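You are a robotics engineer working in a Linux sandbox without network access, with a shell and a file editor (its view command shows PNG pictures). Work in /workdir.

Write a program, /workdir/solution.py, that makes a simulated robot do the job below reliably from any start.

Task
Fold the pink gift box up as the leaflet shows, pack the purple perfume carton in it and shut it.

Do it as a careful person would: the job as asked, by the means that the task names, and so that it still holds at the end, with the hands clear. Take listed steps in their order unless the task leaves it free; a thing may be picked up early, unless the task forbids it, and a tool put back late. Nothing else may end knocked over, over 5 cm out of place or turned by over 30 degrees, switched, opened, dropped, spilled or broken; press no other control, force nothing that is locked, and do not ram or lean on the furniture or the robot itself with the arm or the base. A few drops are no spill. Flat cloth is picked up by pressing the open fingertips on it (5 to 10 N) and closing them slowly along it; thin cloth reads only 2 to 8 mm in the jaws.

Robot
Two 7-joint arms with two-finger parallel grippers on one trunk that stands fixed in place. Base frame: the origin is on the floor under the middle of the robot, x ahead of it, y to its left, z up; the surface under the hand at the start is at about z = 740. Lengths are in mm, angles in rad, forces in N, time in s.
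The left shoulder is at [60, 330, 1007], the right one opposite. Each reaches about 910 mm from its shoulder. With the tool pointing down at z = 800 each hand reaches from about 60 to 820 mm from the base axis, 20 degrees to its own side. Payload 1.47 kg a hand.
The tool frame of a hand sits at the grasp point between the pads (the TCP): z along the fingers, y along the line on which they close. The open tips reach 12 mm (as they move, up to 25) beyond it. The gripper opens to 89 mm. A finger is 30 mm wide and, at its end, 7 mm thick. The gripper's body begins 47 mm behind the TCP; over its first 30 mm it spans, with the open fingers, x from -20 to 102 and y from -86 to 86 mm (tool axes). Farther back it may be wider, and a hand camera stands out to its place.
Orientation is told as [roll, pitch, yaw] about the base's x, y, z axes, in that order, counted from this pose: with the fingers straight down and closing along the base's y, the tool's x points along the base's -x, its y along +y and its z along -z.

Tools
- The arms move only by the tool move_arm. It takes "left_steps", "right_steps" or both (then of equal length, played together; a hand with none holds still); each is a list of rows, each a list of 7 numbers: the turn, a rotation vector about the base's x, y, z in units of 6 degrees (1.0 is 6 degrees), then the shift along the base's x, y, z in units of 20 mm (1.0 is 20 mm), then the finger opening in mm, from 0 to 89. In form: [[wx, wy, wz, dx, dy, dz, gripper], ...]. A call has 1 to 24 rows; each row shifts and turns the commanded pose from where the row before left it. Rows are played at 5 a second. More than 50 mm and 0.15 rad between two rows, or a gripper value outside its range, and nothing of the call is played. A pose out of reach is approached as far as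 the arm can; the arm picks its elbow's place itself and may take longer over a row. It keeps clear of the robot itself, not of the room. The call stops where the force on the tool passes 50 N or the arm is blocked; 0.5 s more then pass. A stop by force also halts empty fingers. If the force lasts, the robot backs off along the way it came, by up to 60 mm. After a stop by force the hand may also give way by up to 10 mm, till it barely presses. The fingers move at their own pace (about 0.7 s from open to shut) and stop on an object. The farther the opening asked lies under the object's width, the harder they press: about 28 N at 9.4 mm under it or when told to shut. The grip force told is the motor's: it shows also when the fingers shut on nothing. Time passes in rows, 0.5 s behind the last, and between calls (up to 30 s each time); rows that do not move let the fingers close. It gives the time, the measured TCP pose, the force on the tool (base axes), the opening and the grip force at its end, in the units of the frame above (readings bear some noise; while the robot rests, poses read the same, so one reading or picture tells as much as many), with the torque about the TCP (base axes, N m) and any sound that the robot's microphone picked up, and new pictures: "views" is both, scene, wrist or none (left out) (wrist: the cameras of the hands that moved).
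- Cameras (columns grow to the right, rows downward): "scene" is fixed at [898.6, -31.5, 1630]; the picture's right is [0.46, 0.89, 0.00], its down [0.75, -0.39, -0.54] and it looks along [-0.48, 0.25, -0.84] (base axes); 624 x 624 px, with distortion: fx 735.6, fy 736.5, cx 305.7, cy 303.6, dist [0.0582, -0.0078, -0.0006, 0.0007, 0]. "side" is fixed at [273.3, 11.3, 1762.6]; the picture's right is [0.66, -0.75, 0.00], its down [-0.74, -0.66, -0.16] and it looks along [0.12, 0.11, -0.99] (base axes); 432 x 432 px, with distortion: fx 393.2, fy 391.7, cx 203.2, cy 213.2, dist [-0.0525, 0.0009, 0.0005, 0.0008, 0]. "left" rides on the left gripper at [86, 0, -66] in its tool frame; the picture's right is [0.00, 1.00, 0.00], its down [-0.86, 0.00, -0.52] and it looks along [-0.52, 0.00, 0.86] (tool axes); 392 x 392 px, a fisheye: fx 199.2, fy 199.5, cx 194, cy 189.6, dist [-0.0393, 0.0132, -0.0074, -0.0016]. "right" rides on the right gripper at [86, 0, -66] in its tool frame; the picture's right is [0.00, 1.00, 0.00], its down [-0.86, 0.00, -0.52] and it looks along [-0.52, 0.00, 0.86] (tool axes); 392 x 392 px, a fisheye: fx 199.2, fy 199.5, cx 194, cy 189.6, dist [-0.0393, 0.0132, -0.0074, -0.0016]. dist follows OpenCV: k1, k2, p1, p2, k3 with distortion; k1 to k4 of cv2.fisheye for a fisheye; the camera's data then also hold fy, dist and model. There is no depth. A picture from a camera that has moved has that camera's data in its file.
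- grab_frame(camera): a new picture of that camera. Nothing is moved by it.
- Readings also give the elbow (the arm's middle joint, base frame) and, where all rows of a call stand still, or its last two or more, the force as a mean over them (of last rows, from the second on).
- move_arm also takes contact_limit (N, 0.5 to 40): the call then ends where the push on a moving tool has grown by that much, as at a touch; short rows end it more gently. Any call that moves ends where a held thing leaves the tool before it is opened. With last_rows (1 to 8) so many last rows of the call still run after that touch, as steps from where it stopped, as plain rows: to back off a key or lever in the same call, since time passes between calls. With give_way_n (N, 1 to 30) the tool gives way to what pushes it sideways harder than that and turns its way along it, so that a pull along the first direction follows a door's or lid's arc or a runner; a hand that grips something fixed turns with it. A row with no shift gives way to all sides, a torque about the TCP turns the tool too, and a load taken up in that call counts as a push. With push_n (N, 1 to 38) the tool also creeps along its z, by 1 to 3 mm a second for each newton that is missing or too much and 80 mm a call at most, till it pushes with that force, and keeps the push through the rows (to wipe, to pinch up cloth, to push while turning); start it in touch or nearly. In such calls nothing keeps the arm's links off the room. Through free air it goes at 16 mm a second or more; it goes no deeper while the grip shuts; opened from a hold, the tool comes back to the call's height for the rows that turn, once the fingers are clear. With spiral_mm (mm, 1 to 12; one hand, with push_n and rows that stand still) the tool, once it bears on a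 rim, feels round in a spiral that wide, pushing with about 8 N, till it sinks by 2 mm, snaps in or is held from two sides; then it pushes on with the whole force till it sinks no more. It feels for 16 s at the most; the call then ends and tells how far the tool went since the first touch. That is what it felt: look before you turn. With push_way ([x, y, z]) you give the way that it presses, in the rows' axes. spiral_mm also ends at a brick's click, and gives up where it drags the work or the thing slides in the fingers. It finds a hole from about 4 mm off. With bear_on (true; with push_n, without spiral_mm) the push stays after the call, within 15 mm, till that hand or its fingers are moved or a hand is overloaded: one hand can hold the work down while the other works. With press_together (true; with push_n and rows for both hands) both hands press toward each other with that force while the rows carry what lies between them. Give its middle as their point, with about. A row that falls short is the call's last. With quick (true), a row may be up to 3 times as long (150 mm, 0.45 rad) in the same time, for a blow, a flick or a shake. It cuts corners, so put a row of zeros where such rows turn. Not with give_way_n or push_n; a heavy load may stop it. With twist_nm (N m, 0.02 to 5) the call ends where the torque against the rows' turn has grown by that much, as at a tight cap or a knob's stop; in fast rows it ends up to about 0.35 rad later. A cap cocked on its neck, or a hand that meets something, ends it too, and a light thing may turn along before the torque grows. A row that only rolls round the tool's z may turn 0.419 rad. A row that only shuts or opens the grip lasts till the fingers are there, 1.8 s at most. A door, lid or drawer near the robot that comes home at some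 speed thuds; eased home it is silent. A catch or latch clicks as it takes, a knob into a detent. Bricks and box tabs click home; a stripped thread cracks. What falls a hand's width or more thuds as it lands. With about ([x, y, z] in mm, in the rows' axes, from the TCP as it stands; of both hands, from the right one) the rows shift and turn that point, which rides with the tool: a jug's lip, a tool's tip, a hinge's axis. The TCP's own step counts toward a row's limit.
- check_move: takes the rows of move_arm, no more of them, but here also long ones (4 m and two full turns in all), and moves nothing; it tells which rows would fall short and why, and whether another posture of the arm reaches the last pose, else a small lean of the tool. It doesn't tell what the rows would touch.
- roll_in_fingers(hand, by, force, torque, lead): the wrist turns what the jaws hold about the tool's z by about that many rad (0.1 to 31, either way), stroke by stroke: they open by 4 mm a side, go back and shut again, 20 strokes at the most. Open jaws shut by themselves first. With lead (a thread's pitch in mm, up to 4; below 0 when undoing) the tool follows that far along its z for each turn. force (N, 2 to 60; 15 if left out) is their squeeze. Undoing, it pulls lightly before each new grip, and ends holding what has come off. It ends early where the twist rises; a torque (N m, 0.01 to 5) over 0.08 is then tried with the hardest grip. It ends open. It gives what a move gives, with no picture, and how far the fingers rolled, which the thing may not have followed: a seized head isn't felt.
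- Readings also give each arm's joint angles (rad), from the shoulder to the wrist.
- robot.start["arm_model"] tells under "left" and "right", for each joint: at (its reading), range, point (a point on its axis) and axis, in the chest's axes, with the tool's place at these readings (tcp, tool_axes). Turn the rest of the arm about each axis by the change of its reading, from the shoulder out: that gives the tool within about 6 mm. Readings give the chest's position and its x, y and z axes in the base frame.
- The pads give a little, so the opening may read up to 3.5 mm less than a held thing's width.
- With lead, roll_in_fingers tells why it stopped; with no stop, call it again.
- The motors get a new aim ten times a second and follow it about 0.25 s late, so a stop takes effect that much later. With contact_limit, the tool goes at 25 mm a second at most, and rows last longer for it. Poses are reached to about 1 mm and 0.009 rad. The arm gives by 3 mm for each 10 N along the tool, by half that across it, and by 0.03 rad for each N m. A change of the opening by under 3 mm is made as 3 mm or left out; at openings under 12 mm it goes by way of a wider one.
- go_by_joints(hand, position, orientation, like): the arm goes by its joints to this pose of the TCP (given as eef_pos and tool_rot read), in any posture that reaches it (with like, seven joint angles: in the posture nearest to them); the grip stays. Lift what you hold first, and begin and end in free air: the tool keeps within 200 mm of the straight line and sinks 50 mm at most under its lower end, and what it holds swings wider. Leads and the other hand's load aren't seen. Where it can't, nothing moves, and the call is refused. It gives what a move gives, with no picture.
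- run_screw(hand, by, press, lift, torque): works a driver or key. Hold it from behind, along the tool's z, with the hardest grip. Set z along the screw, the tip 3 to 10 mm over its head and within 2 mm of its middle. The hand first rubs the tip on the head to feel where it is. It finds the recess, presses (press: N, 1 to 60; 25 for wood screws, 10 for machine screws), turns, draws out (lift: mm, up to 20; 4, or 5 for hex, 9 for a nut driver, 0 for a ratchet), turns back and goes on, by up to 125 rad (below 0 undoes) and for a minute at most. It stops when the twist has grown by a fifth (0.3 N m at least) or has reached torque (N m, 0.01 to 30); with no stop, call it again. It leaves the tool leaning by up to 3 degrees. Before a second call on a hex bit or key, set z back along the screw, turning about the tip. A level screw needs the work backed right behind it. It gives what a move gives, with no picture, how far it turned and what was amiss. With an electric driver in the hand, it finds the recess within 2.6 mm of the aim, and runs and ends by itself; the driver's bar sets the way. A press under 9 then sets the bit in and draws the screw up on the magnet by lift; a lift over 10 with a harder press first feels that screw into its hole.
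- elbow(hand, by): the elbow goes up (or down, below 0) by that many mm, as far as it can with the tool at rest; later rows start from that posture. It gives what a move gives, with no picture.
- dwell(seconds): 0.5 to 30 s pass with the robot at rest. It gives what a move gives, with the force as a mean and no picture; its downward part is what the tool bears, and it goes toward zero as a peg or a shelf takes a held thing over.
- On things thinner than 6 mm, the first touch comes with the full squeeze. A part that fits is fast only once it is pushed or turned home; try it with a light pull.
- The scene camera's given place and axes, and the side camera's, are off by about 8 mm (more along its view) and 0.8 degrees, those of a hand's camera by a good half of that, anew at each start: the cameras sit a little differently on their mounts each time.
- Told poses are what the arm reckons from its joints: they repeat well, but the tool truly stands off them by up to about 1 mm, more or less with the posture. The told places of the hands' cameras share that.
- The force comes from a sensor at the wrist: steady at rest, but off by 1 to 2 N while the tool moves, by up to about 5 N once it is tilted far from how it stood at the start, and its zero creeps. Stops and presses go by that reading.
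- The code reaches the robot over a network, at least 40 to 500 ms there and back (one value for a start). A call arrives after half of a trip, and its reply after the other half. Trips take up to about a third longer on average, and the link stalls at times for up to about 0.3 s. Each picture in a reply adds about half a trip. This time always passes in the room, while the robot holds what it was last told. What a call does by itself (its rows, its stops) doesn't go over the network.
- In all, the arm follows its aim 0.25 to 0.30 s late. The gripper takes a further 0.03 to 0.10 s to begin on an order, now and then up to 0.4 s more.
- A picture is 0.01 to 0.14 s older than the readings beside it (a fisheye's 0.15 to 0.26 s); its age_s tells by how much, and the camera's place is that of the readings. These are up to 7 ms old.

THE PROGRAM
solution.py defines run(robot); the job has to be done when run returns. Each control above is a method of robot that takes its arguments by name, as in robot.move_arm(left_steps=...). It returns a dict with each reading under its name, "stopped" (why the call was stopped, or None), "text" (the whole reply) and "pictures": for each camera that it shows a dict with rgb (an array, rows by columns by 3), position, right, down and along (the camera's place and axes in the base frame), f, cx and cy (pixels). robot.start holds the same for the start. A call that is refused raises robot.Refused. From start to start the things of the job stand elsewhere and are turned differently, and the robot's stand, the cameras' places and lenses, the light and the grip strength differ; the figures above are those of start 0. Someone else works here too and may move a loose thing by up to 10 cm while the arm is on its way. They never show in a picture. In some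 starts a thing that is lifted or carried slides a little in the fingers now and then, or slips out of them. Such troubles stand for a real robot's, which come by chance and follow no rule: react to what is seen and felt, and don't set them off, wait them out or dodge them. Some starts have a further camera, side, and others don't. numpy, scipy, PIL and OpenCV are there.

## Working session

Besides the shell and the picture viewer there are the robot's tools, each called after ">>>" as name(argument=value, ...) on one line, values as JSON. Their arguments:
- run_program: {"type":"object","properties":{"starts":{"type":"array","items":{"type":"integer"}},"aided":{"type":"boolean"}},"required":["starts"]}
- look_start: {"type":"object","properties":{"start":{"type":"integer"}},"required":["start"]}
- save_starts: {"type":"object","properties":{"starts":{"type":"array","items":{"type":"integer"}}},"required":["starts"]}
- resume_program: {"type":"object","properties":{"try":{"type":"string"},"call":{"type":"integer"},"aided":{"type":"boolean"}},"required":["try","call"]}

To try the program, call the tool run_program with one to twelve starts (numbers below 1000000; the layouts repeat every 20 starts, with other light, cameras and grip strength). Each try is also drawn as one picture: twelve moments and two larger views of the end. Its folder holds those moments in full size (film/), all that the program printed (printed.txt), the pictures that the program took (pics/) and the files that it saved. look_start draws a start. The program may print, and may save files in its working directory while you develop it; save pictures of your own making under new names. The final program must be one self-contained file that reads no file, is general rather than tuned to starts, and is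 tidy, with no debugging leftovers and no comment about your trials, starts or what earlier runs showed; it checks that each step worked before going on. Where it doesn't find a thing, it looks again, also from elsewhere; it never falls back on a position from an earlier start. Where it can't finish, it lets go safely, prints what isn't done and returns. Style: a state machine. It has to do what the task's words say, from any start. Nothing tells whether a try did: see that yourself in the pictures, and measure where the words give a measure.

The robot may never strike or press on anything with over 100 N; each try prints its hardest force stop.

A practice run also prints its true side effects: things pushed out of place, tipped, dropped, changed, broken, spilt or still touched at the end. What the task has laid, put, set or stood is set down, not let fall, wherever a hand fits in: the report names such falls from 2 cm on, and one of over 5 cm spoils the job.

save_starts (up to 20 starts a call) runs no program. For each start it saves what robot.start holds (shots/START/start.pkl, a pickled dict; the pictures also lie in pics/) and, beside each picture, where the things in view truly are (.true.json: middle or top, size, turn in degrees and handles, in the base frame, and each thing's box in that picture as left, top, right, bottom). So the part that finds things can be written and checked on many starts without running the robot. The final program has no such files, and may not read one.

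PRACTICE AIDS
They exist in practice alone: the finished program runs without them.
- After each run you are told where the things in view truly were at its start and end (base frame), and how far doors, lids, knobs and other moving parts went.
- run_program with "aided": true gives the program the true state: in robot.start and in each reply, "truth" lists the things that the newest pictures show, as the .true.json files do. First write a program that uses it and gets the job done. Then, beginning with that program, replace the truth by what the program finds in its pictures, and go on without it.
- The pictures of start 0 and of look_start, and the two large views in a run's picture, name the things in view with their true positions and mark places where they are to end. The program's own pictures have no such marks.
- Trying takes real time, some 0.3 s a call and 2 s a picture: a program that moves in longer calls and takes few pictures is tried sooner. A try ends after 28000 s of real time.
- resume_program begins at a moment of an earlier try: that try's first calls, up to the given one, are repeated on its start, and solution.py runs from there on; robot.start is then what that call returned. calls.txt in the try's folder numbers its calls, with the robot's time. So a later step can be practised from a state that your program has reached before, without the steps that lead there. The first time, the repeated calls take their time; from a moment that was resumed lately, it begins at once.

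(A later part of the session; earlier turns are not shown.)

>>> run_program(starts=[0,2,6,8,12,15,16,17,19], aided=true)

```text
start 0: the program ran to its end; ended at 1276 s after 651 calls; force stops 0; side effects: none; picture: runs/068_start0/film.png
truly, at the start (base frame, mm): pink gift box middle [391.0, 222.0, 741.0], turned -70.0 degrees; purple perfume carton middle [378.0, -50.0, 758.0], turned -135.0 degrees; pink gift box inside top [395.0, 223.0, 743.0], turned -70.0 degrees; pink gift box left back ear middle [425.0, 356.0, 741.0], turned to 0.0 degrees (shut 90.0, open 0.0); pink gift box left inner wall middle [328.0, 390.0, 741.0], turned to 0.0 degrees (shut 90.0, open 0.0); pink gift box left lid wing middle [506.0, 373.0, 741.0], turned to 0.0 degrees (shut 90.0, open 0.0); pink gift box left wall top middle [339.0, 362.0, 741.0], turned to 0.0 degrees (shut 90.0, open 0.0); pink gift box right inner wall middle [454.0, 54.0, 741.0], turned to 0.0 degrees (shut 90.0, open 0.0); pink gift box left outer wall middle [349.0, 334.0, 741.0], turned to -0.0 degrees (shut 90.0, open 0.0); pink gift box right wall top middle [444.0, 81.0, 741.0], turned to 0.0 degrees (shut 90.0, open 0.0); pink gift box right outer wall middle [433.0, 109.0, 741.0], turned to -0.0 degrees (shut 90.0, open 0.0); pink gift box right front ear middle [357.0, 88.0, 741.0], turned to -0.0 degrees (shut 90.0, open 0.0); pink gift box right back ear middle [505.0, 143.0, 741.0], turned to 0.0 degrees (shut 90.0, open 0.0); pink gift box left front ear middle [277.0, 300.0, 741.0], turned to -0.0 degrees (shut 90.0, open 0.0); pink gift box lid middle [540.0, 278.0, 741.0], turned to -0.0 degrees (shut 90.0, open 0.0); pink gift box back wall middle [467.0,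 250.0, 741.0], turned to -0.0 degrees (shut 90.0, open 0.0)
truly, at the end (base frame, mm): pink gift box middle [489.0, 135.0, 741.0], turned -85.0 degrees; pink gift box left wall top middle [482.0, 225.0, 794.0], turned to 93.5 degrees (shut 90.0, open 0.0); pink gift box right wall top middle [497.0, 45.0, 794.0], turned to 92.7 degrees (shut 90.0, open 0.0); pink gift box left outer wall middle [482.0, 228.0, 768.0], turned to 89.5 degrees (shut 90.0, open 0.0); pink gift box right outer wall middle [497.0, 42.0, 768.0], turned to 89.5 degrees (shut 90.0, open 0.0); pink gift box right lid wing middle [496.0, 55.0, 773.0], turned to 95.5 degrees (shut 90.0, open 0.0); pink gift box left inner wall middle [482.0, 221.0, 768.0], turned to 85.8 degrees (shut 90.0, open 0.0); pink gift box lid middle [490.0, 135.0, 792.0], turned to 91.4 degrees (shut 90.0, open 0.0); pink gift box front wall middle [435.0, 131.0, 768.0], turned to 89.3 degrees (shut 90.0, open 0.0); pink gift box back wall middle [543.0, 140.0, 768.0], turned to 91.2 degrees (shut 90.0, open 0.0); gift box leaflet middle [773.0, 278.0, 873.0], turned -71.0 degrees
truly, parts that move: pink gift box left back ear turns from 90 (shut) to 0 (open) degrees: 0 at the start, -43.7 to 162.2 on the way, 89.4 at the end; pink gift box left inner wall turns from 90 (shut) to 0 (open) degrees: 0 at the start, 0 to 108 on the way, 85.8 at the end; pink gift box left lid wing turns from 90 (shut) to 0 (open) degrees: 0 at the start, -5.6 to 172 on the way, 94.5 at the end; pink gift box left wall top turns from 90 (shut) to 0 (open) degrees: 0 at the start, -3.4 to 95 on the way, 93.5 at the end; pink gift box right inner wall turns from 90 (shut) to 0 (open) degrees: 0 at the start, 0 to 108.1 on the way,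 86.6 at the end; pink gift box left outer wall turns from 90 (shut) to 0 (open) degrees: -0 at the start, -0 to 90.4 on the way, 89.5 at the end; pink gift box right wall top turns from 90 (shut) to 0 (open) degrees: 0 at the start, 0 to 98.2 on the way, 92.7 at the end; pink gift box right outer wall turns from 90 (shut) to 0 (open) degrees: -0 at the start, -0 to 90.5 on the way, 89.5 at the end

start 2: the program ran to its end; ended at 1085 s after 628 calls; force stops 0; side effects: none; picture: runs/068_start2/film.png
truly, at the start (base frame, mm): pink gift box middle [455.0, 133.0, 741.0], turned -44.0 degrees; purple perfume carton middle [473.0, -112.0, 758.0], turned 38.0 degrees; pink gift box inside top [458.0, 136.0, 743.0], turned -44.0 degrees; pink gift box left lid wing middle [494.0, 318.0, 741.0], turned to 0.0 degrees (shut 90.0, open 0.0); pink gift box lid middle [566.0, 247.0, 741.0], turned to -0.0 degrees (shut 90.0, open 0.0); pink gift box tuck flap middle [619.0, 301.0, 741.0], turned to -0.0 degrees (shut 90.0, open 0.0); pink gift box left back ear middle [429.0, 269.0, 741.0], turned to 0.0 degrees (shut 90.0, open 0.0); pink gift box back wall middle [511.0, 191.0, 741.0], turned to -0.0 degrees (shut 90.0, open 0.0); pink gift box right lid wing middle [640.0, 177.0, 741.0], turned to 0.0 degrees (shut 90.0, open 0.0); pink gift box left outer wall middle [369.0, 216.0, 741.0], turned to -0.0 degrees (shut 90.0, open 0.0); pink gift box left wall top middle [348.0, 237.0, 741.0], turned to 0.0 degrees (shut 90.0, open 0.0); pink gift box right back ear middle [592.0, 110.0, 741.0], turned to 0.0 degrees (shut 90.0, open 0.0); pink gift box left inner wall middle [327.0, 258.0, 741.0], turned to 0.0 degrees (shut 90.0,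 open 0.0); pink gift box right front ear middle [481.0, -3.0, 741.0], turned to -0.0 degrees (shut 90.0, open 0.0); gift box leaflet middle [857.0, 274.0, 873.0], turned -107.0 degrees; pink gift box right outer wall middle [541.0, 49.0, 741.0], turned to -0.0 degrees (shut 90.0, open 0.0)
truly, at the end (base frame, mm): pink gift box left wall top middle [492.0, 226.0, 794.0], turned to 93.5 degrees (shut 90.0, open 0.0); pink gift box right wall top middle [494.0, 45.0, 794.0], turned to 92.7 degrees (shut 90.0, open 0.0); pink gift box left outer wall middle [492.0, 229.0, 768.0], turned to 89.5 degrees (shut 90.0, open 0.0); pink gift box right outer wall middle [494.0, 42.0, 768.0], turned to 89.5 degrees (shut 90.0, open 0.0); pink gift box right lid wing middle [494.0, 55.0, 773.0], turned to 93.8 degrees (shut 90.0, open 0.0); pink gift box left inner wall middle [492.0, 222.0, 768.0], turned to 85.7 degrees (shut 90.0, open 0.0); pink gift box right inner wall middle [494.0, 49.0, 768.0], turned to 86.6 degrees (shut 90.0, open 0.0); pink gift box lid middle [493.0, 135.0, 792.0], turned to 91.5 degrees (shut 90.0, open 0.0); pink gift box front wall middle [439.0, 135.0, 768.0], turned to 89.6 degrees (shut 90.0, open 0.0); pink gift box tuck flap middle [442.0, 135.0, 767.0], turned to 88.0 degrees (shut 90.0, open 0.0); pink gift box back wall middle [546.0, 136.0, 768.0], turned to 90.9 degrees (shut 90.0, open 0.0); gift box leaflet middle [857.0, 274.0, 873.0], turned -107.0 degrees
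truly, parts that move: pink gift box left lid wing turns from 90 (shut) to 0 (open) degrees: 0 at the start, -4.8 to 172 on the way, 93.7 at the end; pink gift box lid turns from 90 (shut) to 0 (open) degrees: -0 at the start, -55.6 to 91.5 on the way, 91.5 at the end; pink gift box tuck flap turns from 90 (shut) to 0 (open) degrees: -0 at the start, -1.5 to 114.8 on the way, 88 at the end; pink gift box left back ear turns from 90 (shut) to 0 (open) degrees: 0 at the start, -45.6 to 160.8 on the way, 89.4 at the end; pink gift box back wall turns from 90 (shut) to 0 (open) degrees: -0 at the start, -0 to 159.3 on the way, 90.9 at the end; pink gift box right lid wing turns from 90 (shut) to 0 (open) degrees: 0 at the start, 0 to 172 on the way, 93.8 at the end; pink gift box left outer wall turns from 90 (shut) to 0 (open) degrees: -0 at the start, -0 to 90.3 on the way, 89.5 at the end; pink gift box left wall top turns from 90 (shut) to 0 (open) degrees: 0 at the start, 0 to 95 on the way, 93.5 at the end

start 6: the program ran to its end; ended at 1046 s after 655 calls; force stops 0; side effects: none; picture: runs/068_start6/film.png
truly, at the start (base frame, mm): pink gift box middle [421.0, 216.0, 741.0], turned -59.0 degrees; purple perfume carton middle [470.0, -132.0, 758.0], turned 45.0 degrees; pink gift box inside top [424.0, 218.0, 743.0], turned -59.0 degrees; pink gift box left lid wing middle [505.0, 386.0, 741.0], turned to 0.0 degrees (shut 90.0, open 0.0); pink gift box left back ear middle [429.0, 354.0, 741.0], turned to 0.0 degrees (shut 90.0, open 0.0); pink gift box lid middle [557.0, 299.0, 741.0], turned to -0.0 degrees (shut 90.0, open 0.0); pink gift box tuck flap middle [621.0, 339.0, 741.0], turned to 0.0 degrees (shut 90.0,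 open 0.0); pink gift box right inner wall middle [514.0, 63.0, 741.0], turned to 0.0 degrees (shut 90.0, open 0.0); pink gift box back wall middle [489.0, 258.0, 741.0], turned to -0.0 degrees (shut 90.0, open 0.0); pink gift box left wall top middle [342.0, 344.0, 741.0], turned to 0.0 degrees (shut 90.0, open 0.0); pink gift box right wall top middle [499.0, 88.0, 741.0], turned to 0.0 degrees (shut 90.0, open 0.0); pink gift box left outer wall middle [358.0, 319.0, 741.0], turned to -0.0 degrees (shut 90.0, open 0.0); pink gift box left inner wall middle [327.0, 369.0, 741.0], turned to 0.0 degrees (shut 90.0, open 0.0); gift box leaflet middle [756.0, 103.0, 873.0], turned -107.0 degrees; pink gift box right outer wall middle [483.0, 114.0, 741.0], turned to -0.0 degrees (shut 90.0, open 0.0); pink gift box right front ear middle [412.0, 78.0, 741.0], turned to -0.0 degrees (shut 90.0, open 0.0)
truly, at the end (base frame, mm): pink gift box left wall top middle [483.0, 228.0, 794.0], turned to 93.5 degrees (shut 90.0, open 0.0); pink gift box right wall top middle [490.0, 47.0, 794.0], turned to 92.6 degrees (shut 90.0, open 0.0); pink gift box left outer wall middle [483.0, 231.0, 768.0], turned to 89.5 degrees (shut 90.0, open 0.0); pink gift box right outer wall middle [490.0, 44.0, 768.0], turned to 89.5 degrees (shut 90.0, open 0.0); pink gift box left lid wing middle [484.0, 219.0, 773.0], turned to 91.6 degrees (shut 90.0, open 0.0); pink gift box right lid wing middle [490.0, 56.0, 773.0], turned to 92.0 degrees (shut 90.0, open 0.0); pink gift box left inner wall middle [483.0, 224.0, 768.0], turned to 85.7 degrees (shut 90.0, open 0.0); pink gift box right inner wall middle [490.0, 51.0, 768.0], turned to 86.6 degrees (shut 90.0, open 0.0); pink gift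 box lid middle [487.0, 138.0, 792.0], turned to 91.5 degrees (shut 90.0, open 0.0); pink gift box front wall middle [433.0, 136.0, 768.0], turned to 89.7 degrees (shut 90.0, open 0.0); pink gift box tuck flap middle [436.0, 136.0, 767.0], turned to 88.0 degrees (shut 90.0, open 0.0); pink gift box back wall middle [540.0, 140.0, 768.0], turned to 90.8 degrees (shut 90.0, open 0.0); gift box leaflet middle [775.0, 118.0, 873.0], turned -105.0 degrees
truly, parts that move: pink gift box left lid wing turns from 90 (shut) to 0 (open) degrees: 0 at the start, -4.7 to 172 on the way, 91.6 at the end; pink gift box left back ear turns from 90 (shut) to 0 (open) degrees: 0 at the start, -40.3 to 160.1 on the way, 89.4 at the end; pink gift box lid turns from 90 (shut) to 0 (open) degrees: -0 at the start, -55.4 to 91.5 on the way, 91.5 at the end; pink gift box tuck flap turns from 90 (shut) to 0 (open) degrees: 0 at the start, -1.1 to 114.3 on the way, 88 at the end; pink gift box right inner wall turns from 90 (shut) to 0 (open) degrees: 0 at the start, 0 to 108.8 on the way, 86.6 at the end; pink gift box back wall turns from 90 (shut) to 0 (open) degrees: -0 at the start, -0 to 156.7 on the way, 90.8 at the end; pink gift box left wall top turns from 90 (shut) to 0 (open) degrees: 0 at the start, -0.2 to 95 on the way, 93.5 at the end; pink gift box right wall top turns from 90 (shut) to 0 (open) degrees: 0 at the start, 0 to 98.7 on the way, 92.6 at the end

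start 8: the program ran to its end; ended at 1098 s after 684 calls; force stops 0; side effects: none; picture: runs/068_start8/film.png
truly, at the start (base frame, mm): pink gift box middle [437.0, 188.0, 741.0], turned -82.0 degrees; purple perfume carton middle [510.0, -57.0, 758.0], turned 7.0 degrees; pink gift box inside top [441.0, 189.0, 743.0], turned -82.0 degrees; pink gift box right inner wall middle [461.0, 11.0, 741.0], turned to 0.0 degrees (shut 90.0, open 0.0); pink gift box right wall top middle [457.0, 40.0, 741.0], turned to 0.0 degrees (shut 90.0, open 0.0); pink gift box right front ear middle [374.0, 65.0, 741.0], turned to -0.0 degrees (shut 90.0, open 0.0); pink gift box left front ear middle [343.0, 290.0, 741.0], turned to -0.0 degrees (shut 90.0, open 0.0); pink gift box left outer wall middle [420.0, 307.0, 741.0], turned to -0.0 degrees (shut 90.0, open 0.0); pink gift box right outer wall middle [453.0, 69.0, 741.0], turned to -0.0 degrees (shut 90.0, open 0.0); pink gift box front wall middle [357.0, 177.0, 741.0], turned to 0.0 degrees (shut 90.0, open 0.0); pink gift box left wall top middle [416.0, 337.0, 741.0], turned to 0.0 degrees (shut 90.0, open 0.0); pink gift box left inner wall middle [413.0, 366.0, 741.0], turned to 0.0 degrees (shut 90.0, open 0.0); pink gift box left back ear middle [500.0, 311.0, 741.0], turned to 0.0 degrees (shut 90.0, open 0.0); pink gift box back wall middle [517.0, 199.0, 741.0], turned to -0.0 degrees (shut 90.0, open 0.0); pink gift box right back ear middle [530.0, 86.0, 741.0], turned to 0.0 degrees (shut 90.0, open 0.0); pink gift box left lid wing middle [582.0, 310.0, 741.0], turned to 0.0 degrees (shut 90.0, open 0.0)
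truly, at the end (base frame, mm): pink gift box middle [483.0, 136.0, 741.0], turned -83.0 degrees; pink gift box left wall top middle [472.0, 226.0, 794.0], turned to 93.5 degrees (shut 90.0, open 0.0); pink gift box right wall top middle [494.0, 46.0, 794.0], turned to 92.6 degrees (shut 90.0, open 0.0); pink gift box left outer wall middle [471.0, 229.0, 768.0], turned to 89.5 degrees (shut 90.0, open 0.0); pink gift box left lid wing middle [473.0, 218.0, 773.0], turned to 88.8 degrees (shut 90.0, open 0.0); pink gift box left inner wall middle [472.0, 222.0, 768.0], turned to 85.8 degrees (shut 90.0, open 0.0); pink gift box right outer wall middle [494.0, 43.0, 768.0], turned to 89.5 degrees (shut 90.0, open 0.0); pink gift box right lid wing middle [494.0, 55.0, 773.0], turned to 92.4 degrees (shut 90.0, open 0.0); pink gift box right inner wall middle [493.0, 50.0, 768.0], turned to 86.6 degrees (shut 90.0, open 0.0); pink gift box lid middle [484.0, 136.0, 792.0], turned to 91.5 degrees (shut 90.0, open 0.0); pink gift box front wall middle [429.0, 129.0, 768.0], turned to 89.9 degrees (shut 90.0, open 0.0); pink gift box tuck flap middle [432.0, 130.0, 767.0], turned to 88.0 degrees (shut 90.0, open 0.0); pink gift box back wall middle [536.0, 143.0, 768.0], turned to 90.6 degrees (shut 90.0, open 0.0); gift box leaflet middle [794.0, 332.0, 873.0], turned -84.0 degrees
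truly, parts that move: pink gift box right inner wall turns from 90 (shut) to 0 (open) degrees: 0 at the start, 0 to 107.3 on the way, 86.6 at the end; pink gift box right wall top turns from 90 (shut) to 0 (open) degrees: 0 at the start, -1.5 to 94 on the way, 92.6 at the end; pink gift box right front ear turns from 90 (shut) to 0 (open) degrees: -0 at the start, -77.7 to 164.2 on the way, 89.5 at the end; pink gift box left front ear turns from 90 (shut) to 0 (open) degrees: -0 at the start, -77.7 to 164.1 on the way, 89.4 at the end; pink gift box left outer wall turns from 90 (shut) to 0 (open) degrees: -0 at the start, -0 to 90.4 on the way, 89.5 at the end; pink gift box right outer wall turns from 90 (shut) to 0 (open) degrees: -0 at the start, -0 to 90.5 on the way, 89.5 at the end; pink gift box front wall turns from 90 (shut) to 0 (open) degrees: 0 at the start, 0 to 160.9 on the way, 89.9 at the end; pink gift box left wall top turns from 90 (shut) to 0 (open) degrees: 0 at the start, -1.4 to 95 on the way, 93.5 at the end

start 12: the program ran to its end; ended at 1062 s after 690 calls; force stops 0; side effects: none; picture: runs/068_start12/film.png
truly, at the start (base frame, mm): pink gift box middle [496.0, 246.0, 741.0], turned -108.0 degrees; purple perfume carton middle [542.0, -98.0, 758.0], turned 39.0 degrees; pink gift box inside top [499.0, 245.0, 743.0], turned -108.0 degrees; pink gift box left inner wall middle [551.0, 416.0, 741.0], turned to 0.0 degrees (shut 90.0, open 0.0); pink gift box left wall top middle [542.0, 389.0, 741.0], turned to 0.0 degrees (shut 90.0, open 0.0); pink gift box left front ear middle [455.0, 378.0, 741.0], turned to -0.0 degrees (shut 90.0, open 0.0); pink gift box left outer wall middle [533.0,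 360.0, 741.0], turned to -0.0 degrees (shut 90.0, open 0.0); pink gift box right lid wing middle [617.0, 100.0, 741.0], turned to 0.0 degrees (shut 90.0, open 0.0); pink gift box right back ear middle [536.0, 114.0, 741.0], turned to 0.0 degrees (shut 90.0, open 0.0); pink gift box right inner wall middle [440.0, 76.0, 741.0], turned to 0.0 degrees (shut 90.0, open 0.0); pink gift box left back ear middle [606.0, 330.0, 741.0], turned to 0.0 degrees (shut 90.0, open 0.0); pink gift box right wall top middle [449.0, 103.0, 741.0], turned to 0.0 degrees (shut 90.0, open 0.0); pink gift box right outer wall middle [459.0, 132.0, 741.0], turned to -0.0 degrees (shut 90.0, open 0.0); pink gift box front wall middle [419.0, 271.0, 741.0], turned to 0.0 degrees (shut 90.0, open 0.0); pink gift box back wall middle [572.0, 221.0, 741.0], turned to -0.0 degrees (shut 90.0, open 0.0); pink gift box left lid wing middle [679.0, 293.0, 741.0], turned to 0.0 degrees (shut 90.0, open 0.0)
truly, at the end (base frame, mm): pink gift box left wall top middle [478.0, 231.0, 794.0], turned to 93.5 degrees (shut 90.0, open 0.0); pink gift box right wall top middle [490.0, 51.0, 794.0], turned to 92.5 degrees (shut 90.0, open 0.0); pink gift box left outer wall middle [478.0, 234.0, 768.0], turned to 89.5 degrees (shut 90.0, open 0.0); pink gift box left lid wing middle [479.0, 222.0, 773.0], turned to 92.2 degrees (shut 90.0, open 0.0); pink gift box left inner wall middle [479.0, 227.0, 768.0], turned to 85.7 degrees (shut 90.0, open 0.0); pink gift box right outer wall middle [490.0, 47.0, 768.0], turned to 89.5 degrees (shut 90.0, open 0.0); pink gift box right inner wall middle [489.0, 54.0, 768.0], turned to 86.8 degrees (shut 90.0, open 0.0); pink gift box lid middle [485.0, 141.0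, 792.0], turned to 91.5 degrees (shut 90.0, open 0.0); pink gift box front wall middle [430.0, 137.0, 768.0], turned to 89.8 degrees (shut 90.0, open 0.0); pink gift box back wall middle [537.0, 144.0, 768.0], turned to 90.7 degrees (shut 90.0, open 0.0)
truly, parts that move: pink gift box left inner wall turns from 90 (shut) to 0 (open) degrees: 0 at the start, 0 to 103.7 on the way, 85.7 at the end; pink gift box left wall top turns from 90 (shut) to 0 (open) degrees: 0 at the start, 0 to 95.1 on the way, 93.5 at the end; pink gift box left front ear turns from 90 (shut) to 0 (open) degrees: -0 at the start, -77.8 to 163.7 on the way, 89.4 at the end; pink gift box left outer wall turns from 90 (shut) to 0 (open) degrees: -0 at the start, -0 to 90.5 on the way, 89.5 at the end; pink gift box right lid wing turns from 90 (shut) to 0 (open) degrees: 0 at the start, 0 to 172 on the way, 89.9 at the end; pink gift box right back ear turns from 90 (shut) to 0 (open) degrees: 0 at the start, -51.2 to 160.8 on the way, 89.5 at the end; pink gift box right inner wall turns from 90 (shut) to 0 (open) degrees: 0 at the start, 0 to 110.4 on the way, 86.8 at the end; pink gift box left back ear turns from 90 (shut) to 0 (open) degrees: 0 at the start, -39.4 to 162.1 on the way, 89.4 at the end

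start 15: the program ran to its end; ended at 1040 s after 629 calls; force stops 1, the hardest at 100 N; side effects: none; picture: runs/068_start15/film.png
truly, at the start (base frame, mm): pink gift box middle [364.0, -49.0, 741.0], turned -97.0 degrees; purple perfume carton middle [442.0, -322.0, 758.0], turned -57.0 degrees; pink gift box inside top [368.0, -49.0, 743.0], turned -97.0 degrees; pink gift box left back ear middle [457.0, 54.0, 741.0], turned to 0.0 degrees (shut 90.0, open 0.0); pink gift box left lid wing middle [536.0, 31.0, 741.0], turned to 0.0 degrees (shut 90.0, open 0.0); pink gift box left outer wall middle [379.0, 70.0, 741.0], turned to -0.0 degrees (shut 90.0, open 0.0); pink gift box left wall top middle [383.0, 100.0, 741.0], turned to 0.0 degrees (shut 90.0, open 0.0); pink gift box left inner wall middle [387.0, 129.0, 741.0], turned to 0.0 degrees (shut 90.0, open 0.0); pink gift box back wall middle [444.0, -59.0, 741.0], turned to -0.0 degrees (shut 90.0, open 0.0); pink gift box lid middle [522.0, -69.0, 741.0], turned to -0.0 degrees (shut 90.0, open 0.0); pink gift box left front ear middle [300.0, 74.0, 741.0], turned to -0.0 degrees (shut 90.0, open 0.0); pink gift box right inner wall middle [341.0, -227.0, 741.0], turned to 0.0 degrees (shut 90.0, open 0.0); pink gift box right back ear middle [428.0, -171.0, 741.0], turned to 0.0 degrees (shut 90.0, open 0.0); pink gift box tuck flap middle [597.0, -79.0, 741.0], turned to 0.0 degrees (shut 90.0, open 0.0); pink gift box right wall top middle [345.0, -198.0, 741.0], turned to 0.0 degrees (shut 90.0, open 0.0); pink gift box right lid wing middle [510.0, -170.0, 741.0], turned to 0.0 degrees (shut 90.0, open 0.0)
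truly, at the end (base frame, mm): pink gift box middle [485.0, 137.0, 741.0], turned -89.0 degrees; pink gift box left wall top middle [484.0, 227.0, 794.0], turned to 93.5 degrees (shut 90.0, open 0.0); pink gift box right wall top middle [487.0, 46.0, 794.0], turned to 92.6 degrees (shut 90.0, open 0.0); pink gift box left outer wall middle [484.0, 230.0, 768.0], turned to 89.5 degrees (shut 90.0, open 0.0); pink gift box left lid wing middle [485.0, 219.0, 773.0], turned to 89.7 degrees (shut 90.0, open 0.0); pink gift box right outer wall middle [487.0, 43.0, 768.0], turned to 89.5 degrees (shut 90.0, open 0.0); pink gift box right lid wing middle [487.0, 56.0, 773.0], turned to 92.7 degrees (shut 90.0, open 0.0); pink gift box left inner wall middle [484.0, 223.0, 768.0], turned to 85.7 degrees (shut 90.0, open 0.0); pink gift box right inner wall middle [487.0, 50.0, 768.0], turned to 86.6 degrees (shut 90.0, open 0.0); pink gift box lid middle [486.0, 137.0, 792.0], turned to 91.5 degrees (shut 90.0, open 0.0); pink gift box front wall middle [431.0, 136.0, 768.0], turned to 89.7 degrees (shut 90.0, open 0.0); pink gift box tuck flap middle [434.0, 136.0, 767.0], turned to 88.0 degrees (shut 90.0, open 0.0); pink gift box back wall middle [539.0, 137.0, 768.0], turned to 90.8 degrees (shut 90.0, open 0.0); gift box leaflet middle [763.0, 171.0, 873.0], turned -79.0 degrees
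truly, parts that move: pink gift box left back ear turns from 90 (shut) to 0 (open) degrees: 0 at the start, -62.7 to 161.5 on the way, 89.4 at the end; pink gift box left lid wing turns from 90 (shut) to 0 (open) degrees: 0 at the start, -5 to 165.8 on the way, 89.7 at the end; pink gift box left outer wall turns from 90 (shut) to 0 (open) degrees: -0 at the start, -0 to 90.2 on the way, 89.5 at the end; pink gift box left wall top turns from 90 (shut) to 0 (open) degrees: 0 at the start, -0.8 to 95 on the way, 93.5 at the end; pink gift box left inner wall turns from 90 (shut) to 0 (open) degrees: 0 at the start, 0 to 109 on the way, 85.7 at the end; pink gift box back wall turns from 90 (shut) to 0 (open) degrees: -0 at the start, -0 to 158.8 on the way, 90.8 at the end; pink gift box lid turns from 90 (shut) to 0 (open) degrees: -0 at the start, -55.4 to 91.5 on the way, 91.5 at the end; pink gift box left front ear turns from 90 (shut) to 0 (open) degrees: -0 at the start, -78.2 to 164.8 on the way, 89.5 at the end

start 16: the program ran to its end; ended at 657 s after 411 calls; force stops 0; side effects: none; picture: runs/068_start16/film.png
truly, at the start (base frame, mm): pink gift box middle [376.0, 27.0, 741.0], turned -46.0 degrees; purple perfume carton middle [387.0, -323.0, 758.0], turned 102.0 degrees; pink gift box inside top [379.0, 30.0, 743.0], turned -46.0 degrees; pink gift box lid middle [492.0, 138.0, 741.0], turned to -0.0 degrees (shut 90.0, open 0.0); pink gift box left lid wing middle [422.0, 211.0, 741.0], turned to 0.0 degrees (shut 90.0, open 0.0); pink gift box back wall middle [435.0, 83.0, 741.0], turned to -0.0 degrees (shut 90.0, open 0.0); pink gift box left back ear middle [355.0, 164.0, 741.0], turned to 0.0 degrees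 (shut 90.0, open 0.0); pink gift box tuck flap middle [546.0, 190.0, 741.0], turned to -0.0 degrees (shut 90.0, open 0.0); pink gift box left outer wall middle [293.0, 114.0, 741.0], turned to -0.0 degrees (shut 90.0, open 0.0); pink gift box right lid wing middle [562.0, 65.0, 741.0], turned to 0.0 degrees (shut 90.0, open 0.0); pink gift box left wall top middle [273.0, 136.0, 741.0], turned to 0.0 degrees (shut 90.0, open 0.0); pink gift box right back ear middle [512.0, 0.0, 741.0], turned to 0.0 degrees (shut 90.0, open 0.0); pink gift box left inner wall middle [252.0, 157.0, 741.0], turned to 0.0 degrees (shut 90.0, open 0.0); pink gift box right inner wall middle [500.0, -102.0, 741.0], turned to 0.0 degrees (shut 90.0, open 0.0); pink gift box right outer wall middle [459.0, -59.0, 741.0], turned to -0.0 degrees (shut 90.0, open 0.0); pink gift box front wall middle [318.0, -28.0, 741.0], turned to 0.0 degrees (shut 90.0, open 0.0)
truly, at the end (base frame, mm): pink gift box middle [369.0, 314.0, 741.0], turned -167.0 degrees; purple perfume carton middle [387.0, -323.0, 758.0], turned 102.0 degrees; pink gift box inside top [370.0, 310.0, 743.0], turned -167.0 degrees; pink gift box tuck flap middle [387.0, 236.0, 920.0], turned to 0.0 degrees (shut 90.0, open 0.0); pink gift box left lid wing middle [483.0, 270.0, 847.0], turned to -1.2 degrees (shut 90.0, open 0.0); pink gift box lid middle [385.0, 247.0, 846.0], turned to -0.7 degrees (shut 90.0, open 0.0); pink gift box left wall top middle [456.0, 335.0, 796.0], turned to 71.9 degrees (shut 90.0, open 0.0); pink gift box right lid wing middle [286.0, 223.0, 847.0], turned to 0.1 degrees (shut 90.0, open 0.0); pink gift box left inner wall middle [453.0, 334.0, 771.0], turned to 106.9 degrees (shut 90.0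, open 0.0); pink gift box left outer wall middle [460.0, 336.0, 768.0], turned to 89.8 degrees (shut 90.0, open 0.0); pink gift box back wall middle [382.0, 258.0, 768.0], turned to 82.1 degrees (shut 90.0, open 0.0); pink gift box front wall middle [356.0, 368.0, 768.0], turned to 85.7 degrees (shut 90.0, open 0.0); pink gift box right back ear middle [287.0, 259.0, 770.0], turned to 83.7 degrees (shut 90.0, open 0.0); pink gift box right front ear middle [272.0, 324.0, 768.0], turned to 84.7 degrees (shut 90.0, open 0.0); gift box leaflet middle [748.0, -28.0, 873.0], turned -95.0 degrees; pink gift box right outer wall middle [252.0, 286.0, 742.0], turned to 0.7 degrees (shut 90.0, open 0.0)
truly, parts that move: pink gift box lid turns from 90 (shut) to 0 (open) degrees: -0 at the start, -8.2 to 12.1 on the way, -0.7 at the end; pink gift box left lid wing turns from 90 (shut) to 0 (open) degrees: 0 at the start, -4.6 to 0.3 on the way, -1.2 at the end; pink gift box back wall turns from 90 (shut) to 0 (open) degrees: -0 at the start, -0 to 158.7 on the way, 82.1 at the end; pink gift box left back ear turns from 90 (shut) to 0 (open) degrees: 0 at the start, -45.7 to 162 on the way, 89.5 at the end; pink gift box tuck flap turns from 90 (shut) to 0 (open) degrees: -0 at the start, -1.6 to 1.2 on the way, 0 at the end; pink gift box left outer wall turns from 90 (shut) to 0 (open) degrees: -0 at the start, -0 to 90.2 on the way, 89.8 at the end; pink gift box right lid wing turns from 90 (shut) to 0 (open) degrees: 0 at the start, 0 to 0.1 on the way, 0.1 at the end; pink gift box left wall top turns from 90 (shut) to 0 (open) degrees: 0 at the start, -0.1 to 78.3 on the way, 71.9 at the end

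start 17: the program ran to its end; ended at 995 s after 602 calls; force stops 0; side effects: none; picture: runs/068_start17/film.png
truly, at the start (base frame, mm): pink gift box middle [527.0, 14.0, 741.0], turned -68.0 degrees; purple perfume carton middle [532.0, -295.0, 758.0], turned -4.0 degrees; pink gift box inside top [531.0, 16.0, 743.0], turned -68.0 degrees; pink gift box right front ear middle [497.0, -121.0, 741.0], turned to -0.0 degrees (shut 90.0, open 0.0); pink gift box right inner wall middle [595.0, -152.0, 741.0], turned to 0.0 degrees (shut 90.0, open 0.0); pink gift box right wall top middle [584.0, -125.0, 741.0], turned to 0.0 degrees (shut 90.0, open 0.0); pink gift box right outer wall middle [573.0, -97.0, 741.0], turned to -0.0 degrees (shut 90.0, open 0.0); pink gift box left front ear middle [411.0, 89.0, 741.0], turned to -0.0 degrees (shut 90.0, open 0.0); pink gift box front wall middle [453.0, -16.0, 741.0], turned to 0.0 degrees (shut 90.0, open 0.0); pink gift box left wall top middle [471.0, 153.0, 741.0], turned to 0.0 degrees (shut 90.0, open 0.0); pink gift box left inner wall middle [460.0, 180.0, 741.0], turned to 0.0 degrees (shut 90.0, open 0.0); pink gift box left outer wall middle [482.0, 125.0, 741.0], turned to -0.0 degrees (shut 90.0, open 0.0); pink gift box right back ear middle [643.0, -61.0, 741.0], turned to 0.0 degrees (shut 90.0, open 0.0); pink gift box left back ear middle [558.0, 149.0, 741.0], turned to 0.0 degrees (shut 90.0, open 0.0); pink gift box back wall middle [602.0, 44.0, 741.0], turned to -0.0 degrees (shut 90.0, open 0.0); pink gift box right lid wing middle [714.0, -19.0, 741.0], turned to 0.0 degrees (shut 90.0, open 0.0)
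truly, at the end (base frame, mm): pink gift box left wall top middle [482.0, 227.0, 794.0], turned to 93.5 degrees (shut 90.0, open 0.0); pink gift box right wall top middle [494.0, 47.0, 794.0], turned to 92.6 degrees (shut 90.0, open 0.0); pink gift box left outer wall middle [482.0, 231.0, 768.0], turned to 89.5 degrees (shut 90.0, open 0.0); pink gift box left lid wing middle [484.0, 219.0, 773.0], turned to 91.3 degrees (shut 90.0, open 0.0); pink gift box left inner wall middle [483.0, 224.0, 768.0], turned to 85.7 degrees (shut 90.0, open 0.0); pink gift box right outer wall middle [494.0, 44.0, 768.0], turned to 89.5 degrees (shut 90.0, open 0.0); pink gift box right lid wing middle [494.0, 56.0, 773.0], turned to 91.2 degrees (shut 90.0, open 0.0); pink gift box right inner wall middle [493.0, 51.0, 768.0], turned to 86.6 degrees (shut 90.0, open 0.0); pink gift box lid middle [489.0, 137.0, 792.0], turned to 91.5 degrees (shut 90.0, open 0.0); pink gift box front wall middle [434.0, 134.0, 768.0], turned to 89.9 degrees (shut 90.0, open 0.0); pink gift box tuck flap middle [437.0, 134.0, 767.0], turned to 88.0 degrees (shut 90.0, open 0.0); pink gift box back wall middle [542.0, 141.0, 768.0], turned to 90.6 degrees (shut 90.0, open 0.0)
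truly, parts that move: pink gift box right front ear turns from 90 (shut) to 0 (open) degrees: -0 at the start, -77.5 to 164.8 on the way, 89.5 at the end; pink gift box right inner wall turns from 90 (shut) to 0 (open) degrees: 0 at the start, 0 to 109.6 on the way, 86.6 at the end; pink gift box right wall top turns from 90 (shut) to 0 (open) degrees: 0 at the start, -2.7 to 98.2 on the way, 92.6 at the end; pink gift box right outer wall turns from 90 (shut) to 0 (open) degrees: -0 at the start, -0.1 to 90.5 on the way, 89.5 at the end; pink gift box left front ear turns from 90 (shut) to 0 (open) degrees: -0 at the start, -77.5 to 163.1 on the way, 89.5 at the end; pink gift box front wall turns from 90 (shut) to 0 (open) degrees: 0 at the start, 0 to 160.9 on the way, 89.9 at the end; pink gift box left wall top turns from 90 (shut) to 0 (open) degrees: 0 at the start, -2.9 to 95 on the way, 93.5 at the end; pink gift box left inner wall turns from 90 (shut) to 0 (open) degrees: 0 at the start, 0 to 102.9 on the way, 85.7 at the end

start 19: the program ran to its end; ended at 1189 s after 654 calls; force stops 0; side effects: none; picture: runs/068_start19/film.png
truly, at the start (base frame, mm): pink gift box middle [475.0, 153.0, 741.0], turned -106.0 degrees; purple perfume carton middle [490.0, -96.0, 758.0], turned -170.0 degrees; pink gift box inside top [479.0, 152.0, 743.0], turned -106.0 degrees; pink gift box left front ear middle [430.0, 284.0, 741.0], turned to -0.0 degrees (shut 90.0, open 0.0); pink gift box left wall top middle [516.0, 297.0, 741.0], turned to 0.0 degrees (shut 90.0, open 0.0); pink gift box left outer wall middle [508.0, 269.0, 741.0], turned to -0.0 degrees (shut 90.0, open 0.0); pink gift box left inner wall middle [524.0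, 326.0, 741.0], turned to 0.0 degrees (shut 90.0, open 0.0); pink gift box right inner wall middle [426.0, -19.0, 741.0], turned to 0.0 degrees (shut 90.0, open 0.0); pink gift box right wall top middle [434.0, 9.0, 741.0], turned to 0.0 degrees (shut 90.0, open 0.0); pink gift box right outer wall middle [442.0, 38.0, 741.0], turned to -0.0 degrees (shut 90.0, open 0.0); pink gift box front wall middle [398.0, 175.0, 741.0], turned to 0.0 degrees (shut 90.0, open 0.0); pink gift box right front ear middle [367.0, 66.0, 741.0], turned to -0.0 degrees (shut 90.0, open 0.0); pink gift box left back ear middle [582.0, 241.0, 741.0], turned to 0.0 degrees (shut 90.0, open 0.0); pink gift box right back ear middle [520.0, 23.0, 741.0], turned to 0.0 degrees (shut 90.0, open 0.0); pink gift box back wall middle [552.0, 131.0, 741.0], turned to -0.0 degrees (shut 90.0, open 0.0); pink gift box right lid wing middle [601.0, 12.0, 741.0], turned to 0.0 degrees (shut 90.0, open 0.0)
truly, at the end (base frame, mm): pink gift box left wall top middle [484.0, 227.0, 794.0], turned to 93.5 degrees (shut 90.0, open 0.0); pink gift box right wall top middle [487.0, 47.0, 794.0], turned to 92.6 degrees (shut 90.0, open 0.0); pink gift box left outer wall middle [483.0, 231.0, 768.0], turned to 89.5 degrees (shut 90.0, open 0.0); pink gift box left lid wing middle [484.0, 219.0, 773.0], turned to 91.0 degrees (shut 90.0, open 0.0); pink gift box right outer wall middle [487.0, 44.0, 768.0], turned to 89.5 degrees (shut 90.0, open 0.0); pink gift box left inner wall middle [484.0, 224.0, 768.0], turned to 85.8 degrees (shut 90.0, open 0.0); pink gift box right lid wing middle [487.0, 56.0, 773.0], turned to 92.6 degrees (shut 90.0, open 0.0); pink gift box right inner wall middle [487.0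, 51.0, 768.0], turned to 86.6 degrees (shut 90.0, open 0.0); pink gift box lid middle [486.0, 137.0, 792.0], turned to 91.5 degrees (shut 90.0, open 0.0); pink gift box tuck flap middle [434.0, 136.0, 767.0], turned to 88.0 degrees (shut 90.0, open 0.0); pink gift box front wall middle [431.0, 136.0, 768.0], turned to 89.8 degrees (shut 90.0, open 0.0); pink gift box back wall middle [539.0, 138.0, 768.0], turned to 90.6 degrees (shut 90.0, open 0.0)
truly, parts that move: pink gift box left front ear turns from 90 (shut) to 0 (open) degrees: -0 at the start, -78.3 to 164.6 on the way, 89.4 at the end; pink gift box left wall top turns from 90 (shut) to 0 (open) degrees: 0 at the start, 0 to 95 on the way, 93.5 at the end; pink gift box left outer wall turns from 90 (shut) to 0 (open) degrees: -0 at the start, -0 to 90 on the way, 89.5 at the end; pink gift box left inner wall turns from 90 (shut) to 0 (open) degrees: 0 at the start, 0 to 109.7 on the way, 85.8 at the end; pink gift box right inner wall turns from 90 (shut) to 0 (open) degrees: 0 at the start, 0 to 108.4 on the way, 86.6 at the end; pink gift box right wall top turns from 90 (shut) to 0 (open) degrees: 0 at the start, 0 to 98.3 on the way, 92.6 at the end; pink gift box right outer wall turns from 90 (shut) to 0 (open) degrees: -0 at the start, -0 to 90.5 on the way, 89.5 at the end; pink gift box front wall turns from 90 (shut) to 0 (open) degrees: 0 at the start, 0 to 161.1 on the way, 89.8 at the end
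```

```bash
cd /workdir; cat > dev/sm <<'E'
#!/bin/bash
# summary of a run number
for d in /workdir/runs/$1_start*/; do echo "## $(basename $d)"; grep -v "== \|heard\|held thing" $d/log.txt | awk '/NONE|REFUSED|: |Trace|Error/ || (/BAD/ && !/BAD lid=[^ ]* $/)' | cut -c1-${2:-150} | head -${3:-12}; done
E
chmod +x dev/sm; dev/sm 068
```

```text
## 068_start0
 198    look1 c122 NONE (411,223,-75) d[ 6. 19.] 4/4 err[ 5.9 19.5]-5.2   
 198 crease the back wall: the box is not to be made out
1273 Done: the box is folded up, packed and shut.
## 068_start12
 949 pack the carton: the fingers came down on the carton
1062 Done: the box is folded up, packed and shut.
## 068_start15
 289    stop: stopped in row 3 (left hand): the force on the tool passed its limit at 100 N (the readings are from after the
 289 fold the back wall: the left arm was stopped in row 3 (left hand): the force on the tool passed its limit at 100 N (the readings are from after t
1039 Done: the box is folded up, packed and shut.
## 068_start16
 625    look2 c396 NONE (393,166,-92) d[ -36. -106.] 48/287 err[-37.1 159.8]87.7 base=4 front=105 back=120 lid=10 Lfe=-60 Lbe=90 Lw=58 LA=90 LB=94 LC=
 625 looking at the box: the box is not to be made out
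 641    look2 c404 NONE (444,150,-81) d[-17. -56.] 46/368 err[-36.7 176.5]86.2 base=0 front=80 lid=25 tuck=-5 Lfe=-50 Lbe=85 Lw=-2 LA=2 LB=-0 LC=-4 Rf
 641 looking at the box: the box is not to be made out
 657    look2 c411 NONE (580,105,-100) d[38. 76.] 0/463 err[-158.1  251.3]66.9 front=89 lid=-1 tuck=-0 Lfe=84 Lw=11 LA=90 LB=93 LC=87 RA=90 RB=94 RC=7
 657 looking at the box: the box is not to be made out
 657 Not done: fold the left side, fold the right side, fold the right wing, fold the left wing, fold the tuck flap, pack the carton, shut the lid.
## 068_start17
 994 Done: the box is folded up, packed and shut.
## 068_start19
1187 Done: the box is folded up, packed and shut.
## 068_start2
1084 Done: the box is folded up, packed and shut.
## 068_start6
 160    look1 c126 NONE (545,120,-16) d[147.  55.] 0/0 err[145.7  56.6]42.8 base=4  
 160 crease the back wall: the box is not to be made out
1044 Done: the box is folded up, packed and shut.
## 068_start8
 157    look1 c121 NONE (437,188,-82) d[ 0. -0.] 29/29 err[ 0.2 -0.2]-0.4   
 157 crease the back wall: the box is not to be made out
1097 Done: the box is folded up, packed and shut.
```

```bash
cd /workdir; echo "#15"; grep -B12 -A6 "STOP.*passed its" runs/068_start15/trace.txt | cut -c1-170; echo "#16"; awk '/== fold the left side/{f=1} f' runs/068_start16/trace.txt | grep -A60 -m1 roll_in | head -42 | sed 's/ q\[[^]]*\]//' | cut -c1-170
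```

```text
#15
#    look1 c168 (391,-20,-88) d[ 2. -0.] 192/207 err[1.4 0.4]-0.1   
c169 264.6 move_blank/swing_lid l [-62.   98.5 140.6] F[ 0.2 -1.4  2.2] w3.2 q[ 10  15   3 121  61  64  74] | o [152.3  49.3 225.5] F[ 0.3 -0.1  0. ]
c170 270.1 <module>/move_blank l [-61.7  55.  144.2] F[-0.  -1.4  2.7] w3.2 q[ -3  25  -6 105  50  82  68] | o [309.4 -44.3 225.5] F[0.5 0.1 0.1]
c171 271.9 <module>/move_blank l [-61.   98.6 140.3] F[-0.4 -1.8  2.5] w3.2 q[-3 33 -5 93 50 84 71] | o [309.4 -44.3 225.5] F[ 0.3 -0.1 -0.2]
c172 274.8 move_blank/swing_lid l [-62.9 -40.7 114.7] F[ 0.2 -2.6  9.5] w3.2 q[ -3  -6  -5 157  92  54 -14] | o [309.4 -44.5 225.6] F[ 0.2 -0.1 -0.1]
c173 278.1 move_blank/swing_lid l [-62.2 122.6 130.1] F[-0.1 -1.7  2. ] w2.9 q[-5 45 -4 77 48 94 82] | o [309.5 -44.3 225.6] F[0.  0.2 0.4]
c174 279.5 move_blank/release_lid l [-63.5 123.  131.6] F[-0.6 -1.7  2.5] w49.9 q[-5 45 -4 76 48 94 82] | o [309.4 -44.3 225.5] F[0.  0.3 0.3]
c175 280.6 move_blank/release_lid l [-119.7  145.   173.2] F[ 0.1 -2.4  2.4] w49.6 q[-10  50  -4  61  47 105  86] | o [309.4 -44.3 225.4] F[0.  0.4 0.3]
c176 282.6 travel/glide l [-190.   -44.8  224.4] F[0.6 0.1 1.1] w0.0 q[  2 -16 -10 130  14  68  77] | o [309.5 -44.3 225.5] F[ 0.2 -0.  -0.1]
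c177 284.6 travel/glide r [191.5 -44.9 225. ] F[-0.4  0.2  0.1] w0.0 q[ 18  -6  12 122  17  57 111] | o [-189.4  -44.6  224.4] F[ 1.  -0.   1.2]
#    look2 c182 (490,139,-89) d[1. 0.] 417/493 err[-0.  -0.6]0.7 back=59  
# == fold the back wall c182 real 461
c183 289.2 travel/glide l [-119.5  140.6  171.6] F[-0.4 -1.4  3.6] w60.0 q[ -7  49  -8  62  47 105  87] | o [189.9 -47.6 224.8] F[-0.1  0.   0. ] STOP stopped in row 3 (l
#    stop: stopped in row 3 (left hand): the force on the tool passed its limit at 100 N (the readings are from after the
# fold the back wall: the left arm was stopped in row 3 (left hand): the force on the tool passed its limit at 100 N (the readings are from after the stop); the commanded
c184 290.8 <module>/free_hands l [-125.3  143.2  175.4] F[-0.9 -2.4  2.1] w87.9 q[ -7  49  -8  62  47 104  87] | o [190.  -47.6 224.9] F[0.  0.  0.1]
c185 292.7 free_hands/withdraw l [-178.3  164.   229.6] F[-0.5 -1.6  1.8] w87.9 q[-19  71  13  17  35 122 104] | o [189.9 -47.5 224.8] F[-0.2 -0.1 -0.2]
c186 293.6 withdraw/arrive l [-178.3  163.9  229.5] F[-0.6 -1.5  1.8] w87.9 q[-19  71  13  17  35 122 104] | o [189.9 -47.5 224.8] F[-0.1 -0.1 -0.2]
c187 294.5 <module>/free_hands l [-178.3  163.9  229.5] F[-0.5 -1.6  1.8] w87.9 q[-19  71  13  17  35 122 104] | o [189.9 -47.5 224.8] F[-0.1 -0.1 -0.1]
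#16
c364 572.2 fold_side/roll_in l [-175.9    0.1   55.2] F[-0.6  0.3 -0.3] w0.0 | o [43.2 -2.9  8.2] F[ 1.6 -2.2 23.5]
c365 574.9 fold_side/roll_in l [-107.8    0.2   70.4] F[-1.4 -0.2  0.4] w0.0 | o [43.3 -2.8  8.2] F[ 1.2 -1.9 23. ]
c366 580.3 fold_side/roll_in l [-69.8   1.   47.3] F[0.7 0.5 4. ] w0.0 | o [43.2 -2.8  8.2] F[ 1.6 -1.9 23.5]
c367 581.3 fold_side/roll_in l [-69.6   0.9  46. ] F[ 1.4 -0.2  5.8] w0.0 | o [43.2 -2.8  8.2] F[ 1.3 -1.9 23.3]
c368 583.1 fold_side/roll_in l [-75.6  -0.3  64. ] F[-0.4 -0.2  0.3] w0.0 | o [43.2 -2.8  8.2] F[ 1.2 -2.1 23.3]
c369 585.0 fold_side/roll_in l [-106.9    0.2   63.9] F[-0.5  0.3  0.7] w60.0 | o [43.2 -2.8  8.2] F[ 1.5 -1.8 23.3]
c370 586.6 fold_side/roll_in l [-104.6    0.3   51.4] F[-0.7  0.1  1.6] w60.0 | o [43.3 -2.8  8.2] F[ 1.4 -2.  23.5]
c371 588.8 fold_side/roll_in l [-78.7  -0.1  54.6] F[-1.9  0.   0. ] w36.8 | o [43.2 -2.8  8.2] F[ 1.4 -1.6 23.2]
c372 591.0 fold_side/roll_in l [-75.8   0.4  38.6] F[0.1 0.9 1.2] w40.0 | o [43.2 -2.8  8.2] F[ 1.3 -1.8 23.2]
c373 593.3 fold_side/roll_in l [-76.1  -0.1  25.1] F[ 0.9 -0.9  1.2] w40.0 | o [43.2 -2.8  8.2] F[ 1.4 -1.7 23.5]
c374 595.5 fold_side/roll_in l [-79.9   0.2  13.3] F[1.2 1.  1.3] w32.4 | o [43.2 -2.7  8.2] F[ 1.3 -1.8 23.1]
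c375 597.1 roll_in/withdraw r [ 96.4 -11.8 122.8] F[0.4 0.2 0.5] w0.0 | o [-80.    0.4  12.8] F[-0.2 -0.2 -0.3]
c376 597.9 withdraw/arrive r [ 96.2 -11.6 122.9] F[0.4 0.2 0.6] w0.0 | o [-80.    0.2  12.8] F[-0.2 -0.1 -0.3]
c377 599.8 travel/glide r [186.  -67.5 223.7] F[ 0.2 -0.   0.2] w0.0 | o [-80.    0.3  12.8] F[ 0.2  0.4 -0.5]
c378 601.4 fold_side/roll_in l [-83.8   0.3   9.6] F[-0.  -0.1 -0.1] w24.0 | o [186.1 -67.7 223.7] F[ 0.4 -0.1  0.1]
c379 603.0 fold_side/roll_in l [-88.8   0.4   9.6] F[ 0.1 -0.  -0.3] w14.8 | o [186.1 -67.6 223.7] F[0.2 0.1 0.2]
c380 604.6 fold_side/roll_in l [-89.7   0.2   9.7] F[0.9 0.4 2.5] w9.2 | o [186.1 -67.7 223.7] F[ 0.5 -0.1  0.2]
c381 606.3 fold_side/roll_in l [-89.5  -0.    9.6] F[-0.  -0.4 -0.4] w30.0 | o [186.1 -67.6 223.7] F[0.1 0.1 0.2]
c382 607.3 fold_side/roll_in l [-90.8  -0.   74.6] F[-0.3  0.3 -1.3] w30.4 | o [186.  -67.6 223.7] F[ 0.4 -0.   0.1]
c383 608.5 fold_side/roll_in l [-86.9   0.7  74.9] F[-0.3  0.2 -0.2] w9.2 | o [186.1 -67.6 223.7] F[0.3 0.2 0. ]
c384 609.6 fold_side/roll_in l [-88.   -0.6  61.3] F[-0.5  0.2 -0.1] w9.2 | o [186.1 -67.7 223.7] F[ 0.2 -0.   0.1]
c385 611.8 press_down/push l [-90.6  -8.3  28.4] F[ 0.5  0.4 -0.1] w9.2 | o [186.1 -67.6 223.7] F[0.5 0.1 0. ]
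c386 614.0 press_down/push l [-92.7 -13.6   5.3] F[ 0.9 -3.  21.7] w9.2 | o [186.2 -67.9 223.8] F[0.4 0.1 0.1]
c387 616.2 press_down/push l [-92.7 -13.4   4.9] F[ 0.1 -7.5 32.5] w9.2 | o [186.1 -68.  223.8] F[0.3 0.1 0.3]
c388 617.5 roll_in/withdraw l [-94.3 -17.6  84. ] F[-0.1  0.4 -0.4] w9.2 | o [185.9 -67.4 224. ] F[ 0.4 -0.1 -0.1]
c389 618.3 withdraw/arrive l [-94.  -17.5  83.9] F[-0.2  0.1 -0.9] w9.2 | o [186.  -67.7 224. ] F[0.3 0.3 0.4]
c390 620.5 travel/glide l [-193.1  -44.5  225.3] F[-1.1  0.2 -0.3] w9.2 | o [186.  -67.6 223.9] F[0.1 0.5 0.3]
c391 624.0 travel/by_joints l [-192.9  -43.4  224.1] F[-0.6  0.1 -0.1] w9.2 | o [186.1 -67.7 223.9] F[0.6 0.3 0.2]
#    look2 c396 NONE (393,166,-92) d[ -36. -106.] 48/287 err[-37.1 159.8]87.7 base=4 front=105 back=120 lid=10 Lfe=-60 Lbe=90 Lw=58 LA=90 LB=94 LC=88 Rfe=90 Rbe=-30 Rw=-2
# looking at the box: the box is not to be made out
c397 637.7 take_stock/free_hands l [-193.   -43.2  224.7] F[-0.7  0.  -0.1] w37.2 | o [186.1 -67.6 224. ] F[0.6 0.4 0. ]
c398 638.8 travel/glide l [-236.3  -81.8  285.7] F[-0.5  0.3  0. ] w0.0 | o [186.1 -67.6 224. ] F[ 0.3 -0.3  0.2]
c399 639.9 travel/glide r [ 144.4 -105.5  284.3] F[ 0.6  0.8 -0.1] w0.0 | o [-236.1  -81.1  285.6] F[-0.8  0.5 -0.1]
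#    look2 c404 NONE (444,150,-81) d[-17. -56.] 46/368 err[-36.7 176.5]86.2 base=0 front=80 lid=25 tuck=-5 Lfe=-50 Lbe=85 Lw=-2 LA=2 LB=-0 LC=-4 Rfe=85 Rbe=88 Rw=1 RA=70 
# looking at the box: the box is not to be made out
c405 653.8 travel/glide l [-141.   -16.6  284.8] F[-0.9  0.4  1. ] w0.0 | o [ 143.6 -105.8  285.4] F[0.2 0.1 0.7]
c406 655.8 travel/glide r [237.2 -42.3 286.2] F[ 0.2  0.4 -0.1] w0.0 | o [-140.9  -16.5  284.8] F[-0.4 -0.1 -0.1]
#    look2 c411 NONE (580,105,-100) d[38. 76.] 0/463 err[-158.1  251.3]66.9 front=89 lid=-1 tuck=-0 Lfe=84 Lw=11 LA=90 LB=93 LC=87 RA=90 RB=94 RC=78 BAD Lw=11/-1 LB=93/72
# looking at the box: the box is not to be made out
# Not done: fold the left side, fold the right side, fold the right wing, fold the left wing, fold the tuck flap, pack the carton, shut the lid.
```

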